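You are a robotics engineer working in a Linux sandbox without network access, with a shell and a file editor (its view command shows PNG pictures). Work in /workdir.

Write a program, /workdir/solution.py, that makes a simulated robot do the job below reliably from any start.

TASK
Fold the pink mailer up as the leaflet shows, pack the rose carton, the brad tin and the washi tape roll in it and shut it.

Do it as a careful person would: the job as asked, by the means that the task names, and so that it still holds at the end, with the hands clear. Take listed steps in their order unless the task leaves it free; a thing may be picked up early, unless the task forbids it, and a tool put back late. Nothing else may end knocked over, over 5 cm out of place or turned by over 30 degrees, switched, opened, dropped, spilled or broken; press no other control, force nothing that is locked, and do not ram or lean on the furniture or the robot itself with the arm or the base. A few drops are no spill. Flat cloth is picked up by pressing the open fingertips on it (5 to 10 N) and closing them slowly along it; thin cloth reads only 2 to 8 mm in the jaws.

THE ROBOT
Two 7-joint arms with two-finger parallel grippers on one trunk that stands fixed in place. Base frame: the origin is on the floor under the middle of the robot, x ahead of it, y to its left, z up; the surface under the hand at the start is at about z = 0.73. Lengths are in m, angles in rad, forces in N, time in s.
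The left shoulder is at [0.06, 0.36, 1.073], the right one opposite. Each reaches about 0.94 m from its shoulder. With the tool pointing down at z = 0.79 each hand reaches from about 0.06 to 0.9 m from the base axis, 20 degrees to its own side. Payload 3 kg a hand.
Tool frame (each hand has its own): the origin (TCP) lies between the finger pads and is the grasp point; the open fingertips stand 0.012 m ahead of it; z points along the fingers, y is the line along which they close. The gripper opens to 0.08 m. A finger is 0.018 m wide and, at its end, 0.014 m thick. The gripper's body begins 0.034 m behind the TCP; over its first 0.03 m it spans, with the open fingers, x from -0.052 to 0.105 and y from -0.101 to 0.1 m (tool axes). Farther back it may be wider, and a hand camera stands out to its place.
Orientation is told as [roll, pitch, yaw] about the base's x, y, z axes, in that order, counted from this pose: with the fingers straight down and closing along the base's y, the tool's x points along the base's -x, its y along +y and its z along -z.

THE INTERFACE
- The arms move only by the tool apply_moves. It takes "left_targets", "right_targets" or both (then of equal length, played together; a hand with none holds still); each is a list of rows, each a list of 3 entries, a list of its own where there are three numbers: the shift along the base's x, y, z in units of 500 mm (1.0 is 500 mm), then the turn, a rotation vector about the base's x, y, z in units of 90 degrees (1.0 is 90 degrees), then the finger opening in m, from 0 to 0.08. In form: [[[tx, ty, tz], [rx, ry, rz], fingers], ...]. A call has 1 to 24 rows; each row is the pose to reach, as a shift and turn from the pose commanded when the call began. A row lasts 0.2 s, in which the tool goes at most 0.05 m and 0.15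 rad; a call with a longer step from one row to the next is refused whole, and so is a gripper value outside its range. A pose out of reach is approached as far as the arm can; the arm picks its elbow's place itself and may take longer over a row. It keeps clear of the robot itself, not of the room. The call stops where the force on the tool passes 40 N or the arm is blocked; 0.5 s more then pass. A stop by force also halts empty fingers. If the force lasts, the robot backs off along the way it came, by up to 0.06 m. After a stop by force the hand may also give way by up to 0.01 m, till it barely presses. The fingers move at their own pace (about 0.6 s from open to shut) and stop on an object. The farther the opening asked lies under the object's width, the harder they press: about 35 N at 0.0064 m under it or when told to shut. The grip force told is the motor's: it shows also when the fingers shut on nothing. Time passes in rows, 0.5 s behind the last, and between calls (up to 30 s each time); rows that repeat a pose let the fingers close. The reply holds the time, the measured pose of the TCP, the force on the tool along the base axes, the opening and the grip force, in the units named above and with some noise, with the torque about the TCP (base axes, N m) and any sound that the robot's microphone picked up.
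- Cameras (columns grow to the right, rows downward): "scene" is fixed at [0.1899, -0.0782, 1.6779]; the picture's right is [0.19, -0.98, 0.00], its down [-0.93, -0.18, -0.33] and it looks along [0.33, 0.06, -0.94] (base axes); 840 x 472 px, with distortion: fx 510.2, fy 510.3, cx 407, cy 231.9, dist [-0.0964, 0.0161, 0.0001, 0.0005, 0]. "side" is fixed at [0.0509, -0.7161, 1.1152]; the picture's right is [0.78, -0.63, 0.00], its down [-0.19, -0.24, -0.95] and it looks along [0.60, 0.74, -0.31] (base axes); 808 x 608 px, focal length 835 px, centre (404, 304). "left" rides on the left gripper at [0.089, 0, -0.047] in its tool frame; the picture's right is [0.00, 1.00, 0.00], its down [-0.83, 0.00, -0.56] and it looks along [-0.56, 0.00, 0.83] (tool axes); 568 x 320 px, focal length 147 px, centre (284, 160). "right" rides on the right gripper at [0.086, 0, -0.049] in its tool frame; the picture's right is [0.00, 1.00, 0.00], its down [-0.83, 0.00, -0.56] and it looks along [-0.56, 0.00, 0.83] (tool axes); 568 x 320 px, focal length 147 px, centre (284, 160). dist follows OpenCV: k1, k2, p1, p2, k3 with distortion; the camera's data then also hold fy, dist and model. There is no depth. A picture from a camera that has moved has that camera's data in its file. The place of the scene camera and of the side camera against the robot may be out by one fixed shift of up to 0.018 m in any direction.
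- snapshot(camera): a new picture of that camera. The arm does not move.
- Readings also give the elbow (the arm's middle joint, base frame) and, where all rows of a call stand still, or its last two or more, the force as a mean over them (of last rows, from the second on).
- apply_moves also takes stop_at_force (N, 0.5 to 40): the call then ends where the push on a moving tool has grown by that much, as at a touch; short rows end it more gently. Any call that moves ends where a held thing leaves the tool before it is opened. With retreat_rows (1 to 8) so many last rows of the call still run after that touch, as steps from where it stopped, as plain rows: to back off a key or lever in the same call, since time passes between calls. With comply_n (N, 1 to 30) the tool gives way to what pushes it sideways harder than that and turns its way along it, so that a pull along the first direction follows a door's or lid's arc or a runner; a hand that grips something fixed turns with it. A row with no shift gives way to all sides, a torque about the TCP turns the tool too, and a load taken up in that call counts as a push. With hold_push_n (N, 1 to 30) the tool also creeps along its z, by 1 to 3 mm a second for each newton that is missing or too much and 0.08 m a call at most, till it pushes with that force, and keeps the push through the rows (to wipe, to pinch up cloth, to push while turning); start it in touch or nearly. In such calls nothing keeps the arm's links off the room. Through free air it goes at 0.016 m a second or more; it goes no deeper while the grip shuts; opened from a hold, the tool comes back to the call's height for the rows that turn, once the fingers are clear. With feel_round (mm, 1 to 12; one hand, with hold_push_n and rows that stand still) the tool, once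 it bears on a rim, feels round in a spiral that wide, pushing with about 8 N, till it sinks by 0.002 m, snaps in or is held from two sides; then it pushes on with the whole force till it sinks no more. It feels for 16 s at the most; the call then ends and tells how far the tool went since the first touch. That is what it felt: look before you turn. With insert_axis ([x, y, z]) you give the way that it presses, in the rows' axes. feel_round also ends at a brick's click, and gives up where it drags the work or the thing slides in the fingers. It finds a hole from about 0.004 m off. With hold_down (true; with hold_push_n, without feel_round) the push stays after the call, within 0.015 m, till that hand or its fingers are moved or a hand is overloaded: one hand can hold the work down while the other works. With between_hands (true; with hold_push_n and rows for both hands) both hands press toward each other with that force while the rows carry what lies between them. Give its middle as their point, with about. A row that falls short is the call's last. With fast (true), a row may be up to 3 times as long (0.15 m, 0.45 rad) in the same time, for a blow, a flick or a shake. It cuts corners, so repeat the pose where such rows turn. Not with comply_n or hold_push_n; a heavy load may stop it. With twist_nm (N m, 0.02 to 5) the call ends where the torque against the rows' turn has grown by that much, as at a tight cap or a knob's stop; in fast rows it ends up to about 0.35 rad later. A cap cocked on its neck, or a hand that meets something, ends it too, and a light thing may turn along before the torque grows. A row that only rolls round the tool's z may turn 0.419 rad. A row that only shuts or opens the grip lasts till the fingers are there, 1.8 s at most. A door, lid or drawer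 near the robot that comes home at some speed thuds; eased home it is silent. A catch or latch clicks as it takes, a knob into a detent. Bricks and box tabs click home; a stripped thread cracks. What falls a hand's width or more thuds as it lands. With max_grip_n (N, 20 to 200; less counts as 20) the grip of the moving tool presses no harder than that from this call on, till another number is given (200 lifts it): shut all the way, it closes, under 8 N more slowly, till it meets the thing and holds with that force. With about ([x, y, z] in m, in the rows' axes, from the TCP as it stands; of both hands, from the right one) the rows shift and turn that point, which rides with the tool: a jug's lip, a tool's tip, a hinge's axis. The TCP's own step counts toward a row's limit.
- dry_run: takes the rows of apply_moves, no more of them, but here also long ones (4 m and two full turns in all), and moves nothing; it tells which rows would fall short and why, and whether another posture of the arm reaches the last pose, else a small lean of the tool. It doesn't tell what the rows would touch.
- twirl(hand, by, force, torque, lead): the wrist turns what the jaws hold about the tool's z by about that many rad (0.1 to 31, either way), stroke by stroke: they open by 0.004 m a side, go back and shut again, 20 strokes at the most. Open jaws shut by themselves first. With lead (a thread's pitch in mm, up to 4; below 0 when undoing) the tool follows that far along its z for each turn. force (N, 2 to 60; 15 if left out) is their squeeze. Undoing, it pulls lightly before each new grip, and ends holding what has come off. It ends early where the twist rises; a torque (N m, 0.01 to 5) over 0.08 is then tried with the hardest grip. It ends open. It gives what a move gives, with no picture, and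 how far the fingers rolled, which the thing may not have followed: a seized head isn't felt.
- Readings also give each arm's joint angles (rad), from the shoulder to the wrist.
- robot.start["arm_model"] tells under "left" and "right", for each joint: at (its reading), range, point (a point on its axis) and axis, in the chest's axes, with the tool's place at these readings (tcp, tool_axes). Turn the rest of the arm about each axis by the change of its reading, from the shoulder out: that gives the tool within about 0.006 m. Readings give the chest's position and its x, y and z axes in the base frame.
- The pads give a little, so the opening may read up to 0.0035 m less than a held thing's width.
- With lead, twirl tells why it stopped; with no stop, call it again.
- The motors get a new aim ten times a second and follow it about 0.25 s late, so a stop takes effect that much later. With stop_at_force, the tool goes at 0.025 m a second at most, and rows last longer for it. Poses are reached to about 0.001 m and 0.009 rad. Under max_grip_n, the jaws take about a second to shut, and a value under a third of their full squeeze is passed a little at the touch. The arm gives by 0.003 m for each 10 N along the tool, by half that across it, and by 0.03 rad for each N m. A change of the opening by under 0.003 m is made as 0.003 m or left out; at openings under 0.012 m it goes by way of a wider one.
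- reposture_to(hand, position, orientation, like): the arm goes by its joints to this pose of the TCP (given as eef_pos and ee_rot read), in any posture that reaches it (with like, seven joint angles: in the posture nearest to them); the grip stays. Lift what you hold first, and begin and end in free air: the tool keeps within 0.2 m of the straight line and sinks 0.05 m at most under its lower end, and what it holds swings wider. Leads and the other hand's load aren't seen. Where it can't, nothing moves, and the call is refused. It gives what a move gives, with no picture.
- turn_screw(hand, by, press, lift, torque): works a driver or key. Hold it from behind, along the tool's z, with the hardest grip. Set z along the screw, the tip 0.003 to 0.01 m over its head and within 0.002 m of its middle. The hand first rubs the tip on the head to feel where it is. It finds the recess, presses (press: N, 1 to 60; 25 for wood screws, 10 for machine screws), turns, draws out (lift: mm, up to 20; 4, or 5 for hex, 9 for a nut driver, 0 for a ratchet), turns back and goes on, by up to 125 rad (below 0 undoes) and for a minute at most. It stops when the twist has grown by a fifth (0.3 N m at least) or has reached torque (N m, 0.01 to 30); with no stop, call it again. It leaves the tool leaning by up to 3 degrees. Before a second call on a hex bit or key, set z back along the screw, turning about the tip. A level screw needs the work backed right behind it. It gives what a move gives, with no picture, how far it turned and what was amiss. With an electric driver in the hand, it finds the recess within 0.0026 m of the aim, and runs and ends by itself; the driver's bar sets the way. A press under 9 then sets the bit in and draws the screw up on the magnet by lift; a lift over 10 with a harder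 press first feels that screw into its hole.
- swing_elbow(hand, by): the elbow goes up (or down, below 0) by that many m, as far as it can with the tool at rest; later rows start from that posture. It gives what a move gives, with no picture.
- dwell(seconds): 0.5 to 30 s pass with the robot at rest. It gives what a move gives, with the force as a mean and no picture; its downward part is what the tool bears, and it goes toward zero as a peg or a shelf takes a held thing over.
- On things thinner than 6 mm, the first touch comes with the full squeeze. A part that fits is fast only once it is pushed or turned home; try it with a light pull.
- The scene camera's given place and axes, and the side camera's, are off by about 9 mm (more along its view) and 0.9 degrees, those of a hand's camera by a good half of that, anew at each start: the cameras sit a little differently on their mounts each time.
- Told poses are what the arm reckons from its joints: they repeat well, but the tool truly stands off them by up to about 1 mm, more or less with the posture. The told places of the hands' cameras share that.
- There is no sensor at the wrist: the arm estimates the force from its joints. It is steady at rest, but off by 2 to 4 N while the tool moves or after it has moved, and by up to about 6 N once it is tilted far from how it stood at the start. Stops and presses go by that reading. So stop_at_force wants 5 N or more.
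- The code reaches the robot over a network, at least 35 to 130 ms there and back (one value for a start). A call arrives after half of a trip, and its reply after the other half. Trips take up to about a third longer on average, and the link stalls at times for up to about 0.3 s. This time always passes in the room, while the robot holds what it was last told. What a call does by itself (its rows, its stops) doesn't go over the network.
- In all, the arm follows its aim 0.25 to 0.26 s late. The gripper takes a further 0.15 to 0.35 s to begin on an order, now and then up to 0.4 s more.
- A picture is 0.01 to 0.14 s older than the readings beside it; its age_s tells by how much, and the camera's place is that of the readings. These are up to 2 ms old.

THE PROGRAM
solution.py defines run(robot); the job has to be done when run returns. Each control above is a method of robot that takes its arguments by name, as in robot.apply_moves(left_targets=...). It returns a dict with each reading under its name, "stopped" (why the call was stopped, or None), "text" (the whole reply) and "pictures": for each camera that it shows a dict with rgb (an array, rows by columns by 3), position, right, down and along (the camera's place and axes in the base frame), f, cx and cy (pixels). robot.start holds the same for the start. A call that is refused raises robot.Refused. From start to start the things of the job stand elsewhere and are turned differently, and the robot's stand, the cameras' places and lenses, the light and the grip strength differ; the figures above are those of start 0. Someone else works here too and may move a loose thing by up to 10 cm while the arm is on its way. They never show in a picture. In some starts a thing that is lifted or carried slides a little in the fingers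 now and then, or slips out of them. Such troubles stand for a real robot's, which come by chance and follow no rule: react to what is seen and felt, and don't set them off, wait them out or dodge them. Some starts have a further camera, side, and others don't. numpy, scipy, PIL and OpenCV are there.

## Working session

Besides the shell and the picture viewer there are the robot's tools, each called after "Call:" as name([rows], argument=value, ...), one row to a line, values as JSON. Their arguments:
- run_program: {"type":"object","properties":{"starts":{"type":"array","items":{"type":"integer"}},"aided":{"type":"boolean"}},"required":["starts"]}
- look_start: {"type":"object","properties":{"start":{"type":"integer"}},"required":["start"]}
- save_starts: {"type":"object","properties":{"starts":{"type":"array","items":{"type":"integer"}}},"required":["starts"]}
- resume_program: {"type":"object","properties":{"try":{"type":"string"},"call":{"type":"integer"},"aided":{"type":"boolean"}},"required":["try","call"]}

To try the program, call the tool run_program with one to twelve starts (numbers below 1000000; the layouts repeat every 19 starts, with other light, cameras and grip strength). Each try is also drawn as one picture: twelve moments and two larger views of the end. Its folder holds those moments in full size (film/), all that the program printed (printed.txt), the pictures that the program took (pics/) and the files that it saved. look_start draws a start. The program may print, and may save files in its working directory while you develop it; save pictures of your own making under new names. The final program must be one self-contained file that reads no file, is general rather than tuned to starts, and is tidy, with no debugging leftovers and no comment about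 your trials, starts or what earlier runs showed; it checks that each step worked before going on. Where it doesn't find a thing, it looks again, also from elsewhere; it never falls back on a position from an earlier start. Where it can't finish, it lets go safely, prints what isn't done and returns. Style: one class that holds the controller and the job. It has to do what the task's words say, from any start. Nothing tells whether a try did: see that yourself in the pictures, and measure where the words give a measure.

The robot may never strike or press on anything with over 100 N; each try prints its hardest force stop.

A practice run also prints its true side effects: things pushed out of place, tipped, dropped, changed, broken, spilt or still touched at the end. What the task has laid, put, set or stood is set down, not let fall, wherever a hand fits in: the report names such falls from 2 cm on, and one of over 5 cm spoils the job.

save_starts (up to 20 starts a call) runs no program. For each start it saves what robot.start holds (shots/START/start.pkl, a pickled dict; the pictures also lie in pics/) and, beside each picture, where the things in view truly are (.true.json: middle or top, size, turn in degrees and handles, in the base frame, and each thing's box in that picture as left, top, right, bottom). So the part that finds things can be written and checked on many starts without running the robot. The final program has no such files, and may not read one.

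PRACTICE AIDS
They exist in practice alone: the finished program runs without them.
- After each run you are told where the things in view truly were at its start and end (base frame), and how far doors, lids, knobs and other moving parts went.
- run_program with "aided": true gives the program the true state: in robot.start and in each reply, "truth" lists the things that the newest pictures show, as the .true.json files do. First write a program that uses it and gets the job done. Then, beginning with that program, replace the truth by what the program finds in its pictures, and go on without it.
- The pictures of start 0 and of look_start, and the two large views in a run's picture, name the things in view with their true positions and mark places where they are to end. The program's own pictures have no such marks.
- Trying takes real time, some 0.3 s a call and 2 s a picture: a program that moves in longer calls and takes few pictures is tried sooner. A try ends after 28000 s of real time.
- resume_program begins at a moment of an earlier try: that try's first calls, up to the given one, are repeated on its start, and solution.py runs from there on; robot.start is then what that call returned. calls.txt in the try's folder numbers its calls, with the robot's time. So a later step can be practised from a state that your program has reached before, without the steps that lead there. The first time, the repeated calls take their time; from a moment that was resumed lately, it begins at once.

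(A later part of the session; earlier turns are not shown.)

```bash
cd /workdir && cat dev/stages.py
```

```text
I = np.interp
def kf(s, pt, R, off, o): R = s.B @ R; return (s.tcp(pt, R, off), R, o)
def front(s):
    B = s.B; h = 'left'; N = ('front wall',); X = 45
    s.post('left', s.P(X, -170, 140), B @ rz(180) @ R0, 35); s.post('right', s.P(-10, 70, 140), B @ rx(-15) @ rz(-90) @ R0)
    s.hold2('right', (-15, 29, 3), B @ rx(-17) @ rz(-90) @ R0, 0.08, n=18, off=(8, 0, 11.5))
    def at(u, z): return kf(s, (X, -51.5 - u, z), rx(-1) @ rz(180) @ R0, (0, -29, 12), .03)
    def k1(a): return at(50 * cosd(a) + 1.7 * sind(a), 1.5 + 50 * sind(a) - 1.7 * cosd(a))
    s.go(h, *at(70, 120)); s.go(h, *at(60, 20)); s.go(h, *at(60, -.2), step=.004); s.go(h, *k1(0), step=.002)
    stroke(s, h, k1, 0, 52); s.path(left=[at(48, 47), at(70, 50)]); s.ang('rel', [h], *N)
    def at2(u, z, t=0): return kf(s, (X - 10, -51.5 - u, z), rx(t) @ rz(90) @ R0, (-9, 0, 12), .03)
    def k2(a): t = I(a, [25, 60, 90, 140], [0, 15, 22, 22]); return at2(*edge_pt([52.5], [a], t, I(a, [15, 65, 140], [9, 10, 7]), 0), t)
    s.path(left=[at2(75, 50), at2(62, 20)]); s.go(h, *at2(58, 5), step=.005); s.go(h, *k2(15), step=.004)
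    stroke(s, h, k2, 15, 143, 4); s.ang('max', [h], *N); s.show(''); stroke(s, h, k2, 143, 60, 8); s.ang('rel', [h], *N)
    s.go(h, *at2(50, 130)); s.go('right', s.cmd['right'][0] + V(0, 0, .1))
def back(s):
    s.snap('scene'); s.boxpose(); B = s.B; h = 'right'; X = 20; L = [53, 99.6, 46]
    Rh = B @ rx(17) @ rz(90) @ R0
    s.post(h, s.P(X, 270, 130), B @ R0); s.post('left', s.P(25, -60, 150), Rh, 45)
    s.hold2('left', (25, -27, 3), Rh, 0.08, n=18, off=(8, 0, 11.5))
    def at(u, z): return kf(s, (X, 51.5 + u, z), R0, (0, -14, 12), 0.)
    def k1(a): return at(*edge_pt(L, [a, 1.15 * a, .35 * a], 0, 0, 2))
    s.go(h, *at(206, 70)); s.go(h, *at(206, -.2), step=.005); s.go(h, *k1(0), step=.002)
    N = ('back wall', 'lid', 'tuck flap', 'front wall'); a0 = 0
    for a in (12, 22):
        stroke(s, h, k1, a0, a, 1 if a < 13 else 2); a0 = a; s.ang(str(a), ['scene', 'right'], *N)
    s.path(right=[at(190, 140), at(225, 70)], step=.02); s.ang('rel', ['scene'], *N)
    def at2(u, z, t): return kf(s, (X, 51.5 + u, z), rx(-t) @ rz(-90) @ R0, (-9, 0, 12), .02)
    def k2(a):
        l = I(a, [0, 10, 20, 40, 70], [6, 16, 25, 38, 54]); t = I(a, [0, 12], [0, 28])
        return at2(*edge_pt(L, [a, l, .25 * l], t, I(a, [0, 20], [14, 16]), I(a, [0, 10, 25], [2, 1, 0])), t)
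    s.path(right=[at2(215, 70, 0), at2(207, 25, 0)]); s.path(right=[at2(205, 2, 0), at2(196.5, 2, 0)], step=.004); a0 = 0
    for a in (12, 35, 65):
        stroke(s, h, k2, a0, a, 1 if a < 13 else 2); a0 = a; s.ang(str(a), ['scene', 'right'], *N)
    s.path(right=[at2(40, 182, 28), at2(110, 150, 28), at2(170, 110, 28), at2(190, 170, 20)], step=.03); s.ang('rel', ['scene', 'left', 'right'], *N)
    a0, l0 = [s.T['pink mailer ' + n]['now'] for n in N[:2]]
    def pinch(a, l, o, back=0, gam=35):
        Rf, t = frames({'back': a, 'lid': l})['lid']; z = -V(-sind(gam), cosd(gam), 0); x = V(-cosd(gam), -sind(gam), 0)
        return (s.P(*(Rf @ (V(-98, 170, 1.5) - back * z) + t)), B @ Rf @ np.c_[x, np.cross(z, x), z], o)
    p, R, _ = pinch(a0, l0 + 8, .08, 90); s.post(h, p + V(0, 0, .02), R, 45, .08)
    s.path(right=[pinch(a0, l0 + 5, .08, 50), pinch(a0, l0 + 3, .08)], step=.02); s.snap('right')
    s.path(right=[pinch(a0, l0 + 3, o) for o in (.06, .045, .03, .02, .012, 0, 0, 0)]); s.show('pinched'); s.ang('pinch', ['scene'], *N)
    def k3(a): return pinch(a, I(a, [a0, 70, 90, 143], [l0 + 3, 10, -5, -60]), 0.)
    for a in (70, 110, 143):
        stroke(s, h, k3, a0 if a == 70 else a1, a, 4); a1 = a; s.ang(str(a), ['scene', 'right'], *N); s.show('')
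    stroke(s, h, lambda a: pinch(a, I(a, [76, 143], [-20, -60]), 0.), 143, 76, 5)
    s.path(right=[pinch(76, -20, .07)] * 3 + [pinch(76, -20, .07, 90)]); s.ang('rel', ['scene', 'right'], *N)
    s.go('left', s.cmd['left'][0] + V(0, 0, .02), step=.01); s.go('left', s.cmd['left'][0] + V(0, 0, .12))
MX = np.diag([-1., 1, 1]); MY = np.diag([1., -1, 1])
def W(s, g, k):
    p, R, o = k
    if g < 0: p = MX @ p; R = MX @ R @ MY
    return (s.P(*p), s.B @ R, o / 1000)
def holder(w, o, up=0, X=-55, lean=28, h=43):
    Rf, t = frames({'front': w})['front']; R = rx(90 - w) @ ry(-lean) @ R0
    return Rf @ V(X, -51.5 - h, 1.5) + t - up * R[:, 2], R, o
def sup(R, o, n, f):
    nl = n @ R; return V(9 * np.clip(nl[0] * 4, -1, 1), (f * o / 2 + f * 7) + 7 * np.clip(nl[1] * 4, -1, 1) if f else (o / 2 + 14) * np.clip(nl[1] * 4, -1, 1), 12)
def kback(e, w, off=0, up=0):
    r = I(e, [0, 60, 135], [36, 33, 30]); h = I(e, [0, 60, 135], [26, 26, 30])
    Rf, t = frames({'back': w, 'bearR': e})['bearR']; c = Rf @ V(80 + r, 51.5 + h, -off) + t
    psi = I(e, [0, 15, 75, 135], [0, 0, 75, 85]); tilt = I(e, [0, 30, 75, 100, 135], [30, 28, 12, 10, 10]); o = I(e, [0, 15, 45, 90, 120], [60, 60, 36, 24, 24])
    R = ry(I(e, [45, 110], [0, 15])) @ rz(-psi) @ ry(tilt) @ rz(180) @ R0
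    return c - R @ sup(R, o, Rf @ V(0, 0, 1), -1) + V(0, 0, up), R, o
def kfront(e, w, off=0, up=0):
    Rf, t = frames({'front': w, 'fearR': e})['fearR']; c = Rf @ V(80 + 33, -51.5 - 26, -off) + t
    R = ry(I(e, [0, 90, 135], [15, 15, 18])) @ rz(-80) @ rz(180) @ R0
    return c - R @ sup(R, 0, Rf @ V(0, 0, 1), 0) + V(0, 0, up), R, 0
def grab(s, g, w=71, **kw):
    h = 'left' if g > 0 else 'right'; p, R, o = W(s, g, holder(w, 40, 70, **kw)); s.post(h, p + V(0, 0, .02), R, 55, o)
    s.path(**{h: [W(s, g, holder(w, 40, 40, **kw)), W(s, g, holder(w, 40, **kw))]}, step=.025)
    s.path(**{h: [W(s, g, holder(w, o, **kw)) for o in (25, 12, 0, 0, 0)]}); s.path(**{h: [W(s, g, holder(a, 0, **kw)) for a in np.linspace(w, 88, 5)]}); s.show('grab', [h])
def ungrab(s, g, w=73, **kw):
    h = 'left' if g > 0 else 'right'
    s.path(**{h: [W(s, g, holder(a, 0, **kw)) for a in np.linspace(88, w, 5)] + [W(s, g, holder(w, 30, **kw))] * 3 + [W(s, g, (holder(w, 30, **kw)[0] + V(0, 0, 45), holder(w, 30, **kw)[1], 30)), W(s, g, (V(-150, -50, 190), R0, 30))]}, step=.03)
def carry(s, g, c, yaw):
    h = 'left' if g > 0 else 'right'; y0 = np.degrees(np.arctan2(s.B[1, 0], s.B[0, 0])); y0 += 360 * round((yaw - y0) / 360); c0 = s.c; keys = []
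    for t in np.linspace(0, 1, 20)[1:]: s.B = rz(y0 + (yaw - y0) * t); s.c = c0 + (V(*c, .73) - c0) * t; keys.append(W(s, g, holder(88, 0)))
    s.path(**{h: keys}); s.show('carried', [h])
def ears(s, g):
    h = 'right' if g > 0 else 'left'; n = 'right' if g > 0 else 'left'; N = ('back wall', 'front wall', n + ' back ear', n + ' front ear'); cams = ['scene', 'left', 'right']
    def kb(e, **kw): return W(s, g, kback(e, I(e, [0, 20, 60, 90, 135], [72, 80, 80, 72, 64]), **kw))
    p, R, o = kb(0, off=14); out = s.B @ V(g * .05, 0, .07); s.post(h, p + out + V(0, 0, .03), R, 40, o)
    s.path(**{h: [(p + out * [1, 1, .3], R, o), (p, R, o), kb(0)]}, step=.015); a0 = 0
    for e in (45, 90, 143): stroke(s, h, kb, a0, e, 5); a0 = e; s.ang(str(e), cams, *N)
    stroke(s, h, kb, 143, 75, 8); s.go(h, *kb(75, off=6, up=70)); s.ang('rel', cams, *N)
    def kq(e, **kw): return W(s, g, kfront(e, 88, **kw))
    s.path(**{h: [kq(0, off=8, up=70), kq(0, off=8)]}, step=.025)
    stroke(s, h, kq, 0, 143, 5); s.ang('max', cams, *N); s.show(''); stroke(s, h, kq, 143, 60, 8); s.go(h, *kq(60, up=110)); s.ang('rel', cams, *N)
SL = [53, 6.8, 51]
def roll(k, phi):
    Q = ry(-phi); p = V(-83.2, 0, 0); return (p + Q @ (k[0] - p), Q @ k[1], k[2])
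def sidekey(Ei, rho, o, Y=-20, lead=False):
    R = ry(rho) @ rz(-90) @ rz(180) @ R0
    return V(Ei[0], Y, Ei[1]) - R @ V(0, o / 2 + 14 * lead, 12), R, o
def onpanel(a, b, d):
    p, t = chain([53, 6.8, d], [a, b, b]); return p + 1.5 * V(sind(t), -cosd(t)) + V(83.2, 0)
def onp(t, b, d):
    p, a = chain([53, 6.8, d], [90, t, b]); return p + 1.5 * V(sind(a), -cosd(a)) + V(83.2, 0)
def shape(A):
    th = 270 - A
    t = min(I(A, [180, 228], [66, 98]), np.degrees(np.arccos(np.clip((2.9 + 54 * cosd(th) + 1.5 * sind(th) - 54.5) / 6.8, -1, 1))))
    return t, A - 90 - t
def tools(s, g):
    h, m = ('right', 'left')[::g]; n = 'right ' if g > 0 else 'left '
    N = (n + 'outer wall', n + 'wall top', n + 'inner wall', 'back wall', 'front wall', n + 'back ear', n + 'front ear')
    def go(*k, **kw):
        rep = s.path(**{h: [W(s, g, x) for x in k]}, **kw)
        if 'click' in rep['text']: s.tail(rep)
        if rep['stopped']: s.sync(m); rep = s.path(**{h: [W(s, g, k[-1])]}, step=.004)
        return rep
    def log(t, cams=('scene', 'left', 'right')):
        for c in cams: s.snap(c)
        b = s.T['pink mailer']; print(t, [s.T.get('pink mailer ' + x, {}).get('now') for x in N], b['centre'], b['yaw'], np.round(s.force(h)), np.round(s.force(m)), s.last[h + '_opening'], s.last[h + '_eef_pos'][2])
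    return h, m, go, log
def raise_side(s, g, w=75):
    h, m, go, log = tools(s, g); H = holder(w, 0)
    def pad(E, rho=42):
        R = ry(rho) @ rz(90) @ R0; return V(E[0], -20, E[1]) - R @ V(0, -40, 12), R, 80
    def ka(a): return pad(edge_pt(SL, [a, I(a, [7, 35], [8, 22]), 0], 42, I(a, [20, 50], [10, 16]), 0) + V(83.2, 0))
    p, R, o = W(s, g, pad((215, 110))); s.post(h, p, R, 35, o)
    s.path(**{m: [W(s, g, roll(H, 7))]}, astep=.03); go(pad((212, 40)), step=.03); go(pad((208, 18)), pad((185, 18)), step=.008); log('under', [h])
    s.path(**{m: [W(s, g, H), W(s, g, (H[0] - V(0, 0, 4), H[1], 0))]}, step=.003, astep=.03); log('down', [h]); a0 = 7
    for a in (28, 60, 91): go(*[ka(x) for x in np.linspace(a0, a, 8)[1:]]); a0 = a; log('A%d' % a, ['scene', h])
    go(*[ka(x) for x in (80, 65, 50, 40)]); k = ka(40); go((k[0] + V(50, 0, 0), k[1], 80), (k[0] + V(105, 0, 10), k[1], 20)); log('rel')
    s.path(**{m: [W(s, g, H)]})
def roll_in(s, g, first, w, skip=False):
    h, m, go, log = tools(s, g); H = holder(w, 0); D = 39
    def k1(a, off=0):
        b = I(a, [25, 45, 80, 90], [10, 14, 50, 82]); rho = I(a, [25, 60], [22, 36]); o = I(a, [25, 60], [20, 52])
        return sidekey(edge_pt(SL, [a, .75 * b, .25 * b], rho, 10, 0) + V(83.2 + off, 0), rho, o, -15, True)
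    def k2(A, pre=0):
        Ei = onp(*shape(A), D); rho = I(A, [180, 215, 248], [36, 18, 0]); return sidekey(Ei, rho, max((84.7 - Ei[0]) / cosd(rho) - pre, 0), -15)
    if not skip: approach(s, g, first, w, k1, k2)
    close_in(s, g, first, w, k2)
def approach(s, g, first, w, k1, k2):
    h, m, go, log = tools(s, g); H = holder(w, 0)
    p, R, o = W(s, g, k1(30, 20)); s.post(h, p + V(0, 0, .06), R, 35, o); s.path(**{m: [W(s, g, (H[0] - V(0, 0, 4), H[1], 0))]}, step=.003); go(k1(30, 20), k1(30)); a0 = 30
    for a in (60, 90): go(*[k1(x) for x in np.linspace(a0, a, 8)[1:]]); a0 = a; log('B%d' % a, ['scene', h])
    go(k2(176), k2(178), k2(180), k2(180), step=.01); log('180')
    if first:
        k = holder(w, 30); s.path(**{m: [W(s, g, H)] + [W(s, g, k)] * 3 + [W(s, g, (k[0] + V(0, -15, 55), k[1], 30)), W(s, g, (V(-130, -60, 190), R0, 30))]}, step=.03)
def close_in(s, g, first, w, k2):
    h, m, go, log = tools(s, g); H = holder(w, 0)
    if first:
        log('free'); s.c[:2] = s.T['pink mailer']['centre'][:2]; presshold(s, g, 73); s.cmd[m][2] = s.last[m + '_opening']; s.press(m, 14, 6, hold_down=True); log('pressed')
        s.c[:2] = s.T['pink mailer']['centre'][:2]
    A0 = 180
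    for A in (248, 270): go(*[k2(x) for x in np.linspace(A0, A, int(A - A0) // (4 if A < 250 else 2) + 2)[1:]]); A0 = A; log('A%d' % A)
    k = k2(270, 0); go(k, k); f0 = s.force(h)
    for d in (8, 12, 14, 16):
        rep = go((k[0] - V(0, 0, d), k[1], k[2]), step=.002); log('down%d' % d, ['scene'])
        if (s.force(h) - f0)[2] > 20: break
    go((k[0] - V(0, 0, 7), k[1], k[2]), step=.003); go(*[(k[0] - V(0, 0, 6), k[1], o) for o in (15, 22, 30)], (k[0] + V(0, 0, 60), k[1], 30), (k[0] + V(60, 0, 150), k[1], 30), step=.02); log('up')
    if first: s.sync(m); s.go(m, s.cmd[m][0] + V(0, 0, .012), step=.004); s.go(m, s.cmd[m][0] + s.B @ V(-g * .02, -.02, .12)); log('alone')
    else: s.path(**{m: [W(s, g, H)]})
def grab2(s, g, w0, w):
    h = 'left' if g > 0 else 'right'; s.snap('scene'); s.boxpose(); p, R, o = W(s, g, holder(w0, 40, 70)); s.post(h, p + V(0, 0, .02), R, 55, o)
    s.path(**{h: [W(s, g, holder(w0, 40, 40)), W(s, g, holder(w0, 40))]}, step=.025)
    s.path(**{h: [W(s, g, holder(w0, o)) for o in (25, 12, 0, 0, 0)] + [W(s, g, holder(w, 0))]}); s.snap('scene'); s.boxpose()
def ungrab2(s, g, w):
    h = 'left' if g > 0 else 'right'; k = holder(w, 30)
    s.path(**{h: [W(s, g, k)] * 3 + [W(s, g, (k[0] + V(0, -15, 55), k[1], 30)), W(s, g, (V(-130, -60, 190), R0, 30)), W(s, g, (V(-240, -60, 210), R0, 30))]}, step=.03)
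def presshold(s, g, wf=71, wb=66):
    h = 'left' if g > 0 else 'right'; R = ry(-20) @ R0
    def c1(w): return 51.5 + 51 * cosd(w) - 22 * sind(w), 1.5 + 51 * sind(w) + 22 * cosd(w)
    def k(t, dz, X=-85):
        (yf, zf), (yb, zb) = c1(wf + (90 - wf) * t), c1(wb + (90 - wb) * t)
        return W(s, g, (V(X, (yb - yf) / 2, (zf + zb) / 2 + dz) - R @ V(0, 0, 12), R, min(80, 80 + yf + yb - c1(wf)[0] - c1(wb)[0])))
    p, Q, o = k(0, 80); s.post(h, p, Q, 45, o); s.go(h, *k(0, 10), step=.03); s.go(h, *k(0, 2), step=.004); f0 = s.force(h)
    for d in range(0, 10):
        s.go(h, *k(0, -d)); f = s.force(h) - f0
        if f[2] > 10: break
    s.ang('press %d %s' % (d, np.round(f, 1)), ['scene', h], 'back wall', 'front wall')
    s.path(**{h: [k(t, -d, I(t, [0, .45], [-85, -76.5])) for t in np.linspace(0, 1.08, 13)[1:]]}); s.ang('closed', ['scene', h], 'back wall', 'front wall', 'left back ear', 'left front ear', 'left outer wall'); s.show('', [h])
def Wh(s, h, k): return (s.P(*k[0]), s.B @ k[1], k[2] / 1000)
def pack(s):
    h = 'left'
    for name, w, X, Y, off, tilt in (('rose carton', 40, -23, 21, -8, 8), ('brad tin', 44, 22, 24, 0, 8), ('washi tape roll', 44, -1, -20, 0, 0)):
        s.snap('scene'); s.boxpose(); t = s.T[name]; print(t); c = V(*t['centre']); Rl = rx(tilt) @ rz(90) @ R0; yb = np.degrees(np.arctan2(s.B[1, 0], s.B[0, 0]))
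        yaw = yb + ((t['yaw'] + 90 - yb + 90) % 180 - 90) if 'carton' in name else yb
        Q = rz(yaw); R = Q @ Rl; tipz = .736 + .0115; p = V(c[0], c[1], tipz) + Q @ V(0, off, 0) / 1000 - R[:, 2] * .012
        s.post(h, p + V(0, 0, .09), R, 25, .065); s.go(h, p + V(0, 0, .03)); s.go(h, p, step=.01); s.path(left=[(p, R, 0)] * 2, max_grip_n=20); print('grip', s.last['left_opening'], s.last['left_grasp_force'])
        s.go(h, p + V(0, 0, .1), step=.03)
        def k(z, o=0): return Wh(s, h, (V(X, Y + off, z) - Rl[:, 2] * 12, Rl, o))
        s.path(left=[k(110), k(30)], step=.03); s.go(h, *k(15.2), step=.004); s.show('set', [h]); s.path(left=[k(15.2, w + 4)] * 3 + [k(100, w + 4)], step=.02)
        if 'carton' in name:
            def q(x, z): return Wh(s, h, (V(x, Y - 4, z) - Rl[:, 2] * 12, Rl, 0))
            s.path(left=[q(22, 60), q(22, 15)], step=.02); s.go(h, *q(-11, 15), step=.005); s.path(left=[q(0, 15), q(0, 100)], step=.03)
        s.snap(h); print(name, np.round((V(*s.T[name]['centre']) - s.c) @ s.B * 1000), s.T[name]['yaw'], s.T['pink mailer']['centre'])
    s.path(left=[s.cmd[h]], max_grip_n=200)
def fold_tuck(s, g, l0):
    h, m, go, log = tools(s, g); N = ('lid', 'tuck flap', 'left lid wing', 'right lid wing')
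    def k(l, e, lean, o, d=28, up=0):
        """rear pad's tip edge on the tuck's outer face"""
        Rf, t = frames({'back': 89, 'lid': l, 'tuck': e})['tuck']; c = Rf @ V(25, 204 + d, 0) + t; R = rx(lean) @ rz(180) @ R0
        return c - R @ V(0, -max(o, 3) / 2, 12) + V(0, 0, up), R, o
    l1 = -18
    def pre(up): p, R, o = k(l0, 0, -10, 3, up=up); return p, R, 50
    p, R, o = W(s, g, pre(60)); s.post(h, p, R, 35, o); go(pre(0), step=.02); s.snap(h)
    a, b = pre(0), k(l1, 0, l1, 0); go(*[(a[0] + (b[0] - a[0]) * t, rx(-10 + (l1 + 10) * t) @ rz(180) @ R0, o) for t, o in ((.2, 35), (.5, 22), (.8, 12), (1, 0), (1, 0), (1, 0))]); s.ang('pinched', ['scene', h], *N)
    def k1(e): l = I(e, [0, 40, 90], [l1, -40, -58]); return k(l, e, l + e, 0)
    go(*[k1(e) for e in np.linspace(0, 90, 14)[1:]]); s.ang('90', ['scene', h], *N); s.show('')
    def k2(e, o=0): l = I(e, [50, 90], [-30, -58]); return k(l, e, l + e, 0)[:2] + (o,)
    p, R, o = k2(50); go(*[k2(e) for e in (80, 70, 60, 50)], k2(50, 20), k2(50, 30), k2(50, 30), (p - 60 * R[:, 2], R, 30)); s.ang('rel', ['scene', h], *N)
def fold_wing(s, g, l0, l1=None):
    h, m, go, log = tools(s, g); N = ('lid', 'tuck flap', 'left lid wing', 'right lid wing')
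    def k(l, e, o, back=0, gam=48):
        Rf, t = frames({'back': 89, 'lid': l, 'wingR': e})['wingR']; z = -V(sind(gam), cosd(gam), 0); x = V(cosd(gam), -sind(gam), 0)
        return Rf @ (V(101, 168, 1.5) - back * z) + t, Rf @ np.c_[x, np.cross(z, x), z], o
    p, R, o = W(s, g, k(l0, 0, 50, 70)); s.post(h, p, R, 45, o); go(k(l0, 0, 50), step=.02); s.snap(h)
    go(*[k(l0, 0, o) for o in (35, 22, 12, 0, 0, 0)]); s.ang('pinched', ['scene', h], *N)
    go(*[k(l0, e, 0) for e in np.linspace(0, 95, 14)[1:]]); s.ang('max', ['scene', h], *N); s.show('')
    go(*[k(l0, e, 0) for e in np.linspace(95, 52, 6)[1:]], k(l0, 52, 20), k(l0, 52, 30), k(l0, 52, 30), k(l0, 52, 30, 70)); s.ang('rel', ['scene', h], *N)
def sideholder(o, up=0, lean=25): R = rx(lean) @ rz(90) @ R0; return V(-79.8, -22, 45) - up * R[:, 2], R, o
def grab3(s, g):
    h = 'left' if g > 0 else 'right'; s.snap('scene'); s.boxpose(); p, R, o = W(s, g, sideholder(36, 80)); s.post(h, p, R, 30, o)
    s.path(**{h: [W(s, g, sideholder(36))] + [W(s, g, sideholder(o)) for o in (25, 16, 0, 0, 0)]}, step=.025); s.snap('scene'); s.boxpose(); s.show('held', [h])
def ungrab3(s, g):
    h = 'left' if g > 0 else 'right'; k = sideholder(36, 80)
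    s.path(**{h: [W(s, g, sideholder(36))] * 3 + [W(s, g, k), W(s, g, (k[0] + V(-130, 0, 60), k[1], 36))]}, step=.03)
def wingkey(l, e, d, yaw, o, out=0, lam=None):
    """front pad's corner near the wing's outer edge"""
    Rl, t = frames({'back': 91, 'lid': l - 1})['lid']; lam = I(l, [-30, 45], [-27, 25]) if lam is None else lam
    R = rx(lam) @ ry(38) @ rz(yaw) @ rz(180) @ R0
    c = Rl @ V(73.5 + 42 * cosd(e) + out, 104.4 + d, 1.5 + 42 * sind(e) - I(e, [47, 90], [5, 10])) + t
    return c - R @ V(-8.7, o / 2, 11.7), R, o
def drivekey(l, d, o=40, yaw=24):
    """rear pad's corner on the lid's back, front pad's corner on the wing"""
    Rl, t = frames({'back': 91, 'lid': l - 1})['lid']; R = rx(I(l, [-30, 15], [-27, -2])) @ ry(38) @ rz(yaw) @ rz(180) @ R0
    b = Rl @ V(0, 104.4 + d, -1) + t; b[0] = 71.2 - o * R[0, 1]
    return b - R @ V(-8.7, -o / 2, 11.7), R, o
def lower_lid(s, l0):
    s.snap('scene'); s.boxpose(); N = ('lid', 'left lid wing', 'right lid wing'); k = wingkey; l0 += 1
    def both(ks, **kw): return s.path(right=[W(s, 1, x) for x in ks], left=[W(s, -1, x) for x in ks], **kw)
    def log(t): s.ang(t, ['scene'], *N)
    for h, g in (('right', 1), ('left', -1)): p, Q, o = W(s, g, k(l0, 47, 72, 0, 46, 70)); s.post(h, p + V(0, 0, .02), Q, 40, o)
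    both([k(l0, 47, 72, 0, 46, 15)], step=.02); both([k(l0, 47, 72, 0, 46)], step=.004); s.ang('near', ['scene', 'left', 'right'], *N); a = 47
    for b in (60, 75, 94): both([k(l0, e, I(e, [47, 94], [72, 71]), 0, 46) for e in np.linspace(a, b, 6)[1:]]); a = b; log('e%d' % b)
    both([k(l0, 94, 71, y, o) for y, o in ((7, 46), (14, 46), (22, 45), (24, 43))] + [drivekey(l0, 81)]); s.ang('yawed', ['scene', 'left', 'right'], *N); s.show(''); a = l0
    for b in (-10, 10, 25, 35, 48, 60): both([drivekey(l, I(l, [l0, 0, 45], [81, 70, 62])) for l in np.linspace(a, b, 7)[1:]]); a = b; s.ang(str(b), ['scene', 'right'], *N); s.show('')
def crush(s, l0):
    s.snap('scene'); s.boxpose(); N = ('lid', 'left lid wing', 'right lid wing'); l0 += 1
    Rl, t = frames({'back': 91, 'lid': l0 - 1})['lid']; R = rx(l0) @ ry(55) @ rz(180) @ R0
    def k(x, h, o, d=64): return Rl @ V(x, 104.4 + d, 1.5 + h) + t - R @ V(-8.7, o / 2, 11.7), R, o
    def ke(e, out=0): return k(73.5 + 42 * cosd(e) + out, 42 * sind(e) - I(e, [47, 90], [5, 10]), 46)
    def both(ks, **kw): return s.path(right=[W(s, 1, x) for x in ks], left=[W(s, -1, x) for x in ks], **kw)
    def log(t): s.ang(t, ['scene'], *N); print(s.last['left_opening'], s.last['left_grasp_force'], s.force('left'))
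    for h, g in (('right', 1), ('left', -1)): p, Q, o = W(s, g, ke(47, 70)); s.post(h, p + V(0, 0, .02), Q, 45, o)
    both([ke(47, 15)], step=.02); both([ke(47)], step=.004); both([ke(e) for e in np.linspace(47, 94, 10)[1:]]); log('94')
    both([k(64, 30, 40), k(58, 27, 34), k(52, 24, 28)], step=.004); s.ang('in', ['scene', 'left', 'right'], *N)
    for o in (22, 17, 13, 9, 5): both([k(46, o - 2, o)] * 2, step=.004); log('o%d' % o)
    s.snap('left'); s.snap('right')
    both([k(46, o - 2, o) for o in (12, 20, 28, 36, 46, 54)] + [k(110, 46, 54)], step=.01); s.ang('rel', ['scene', 'left', 'right'], *N)
    s.take(s.r.dwell(seconds=20)); log('later')
```

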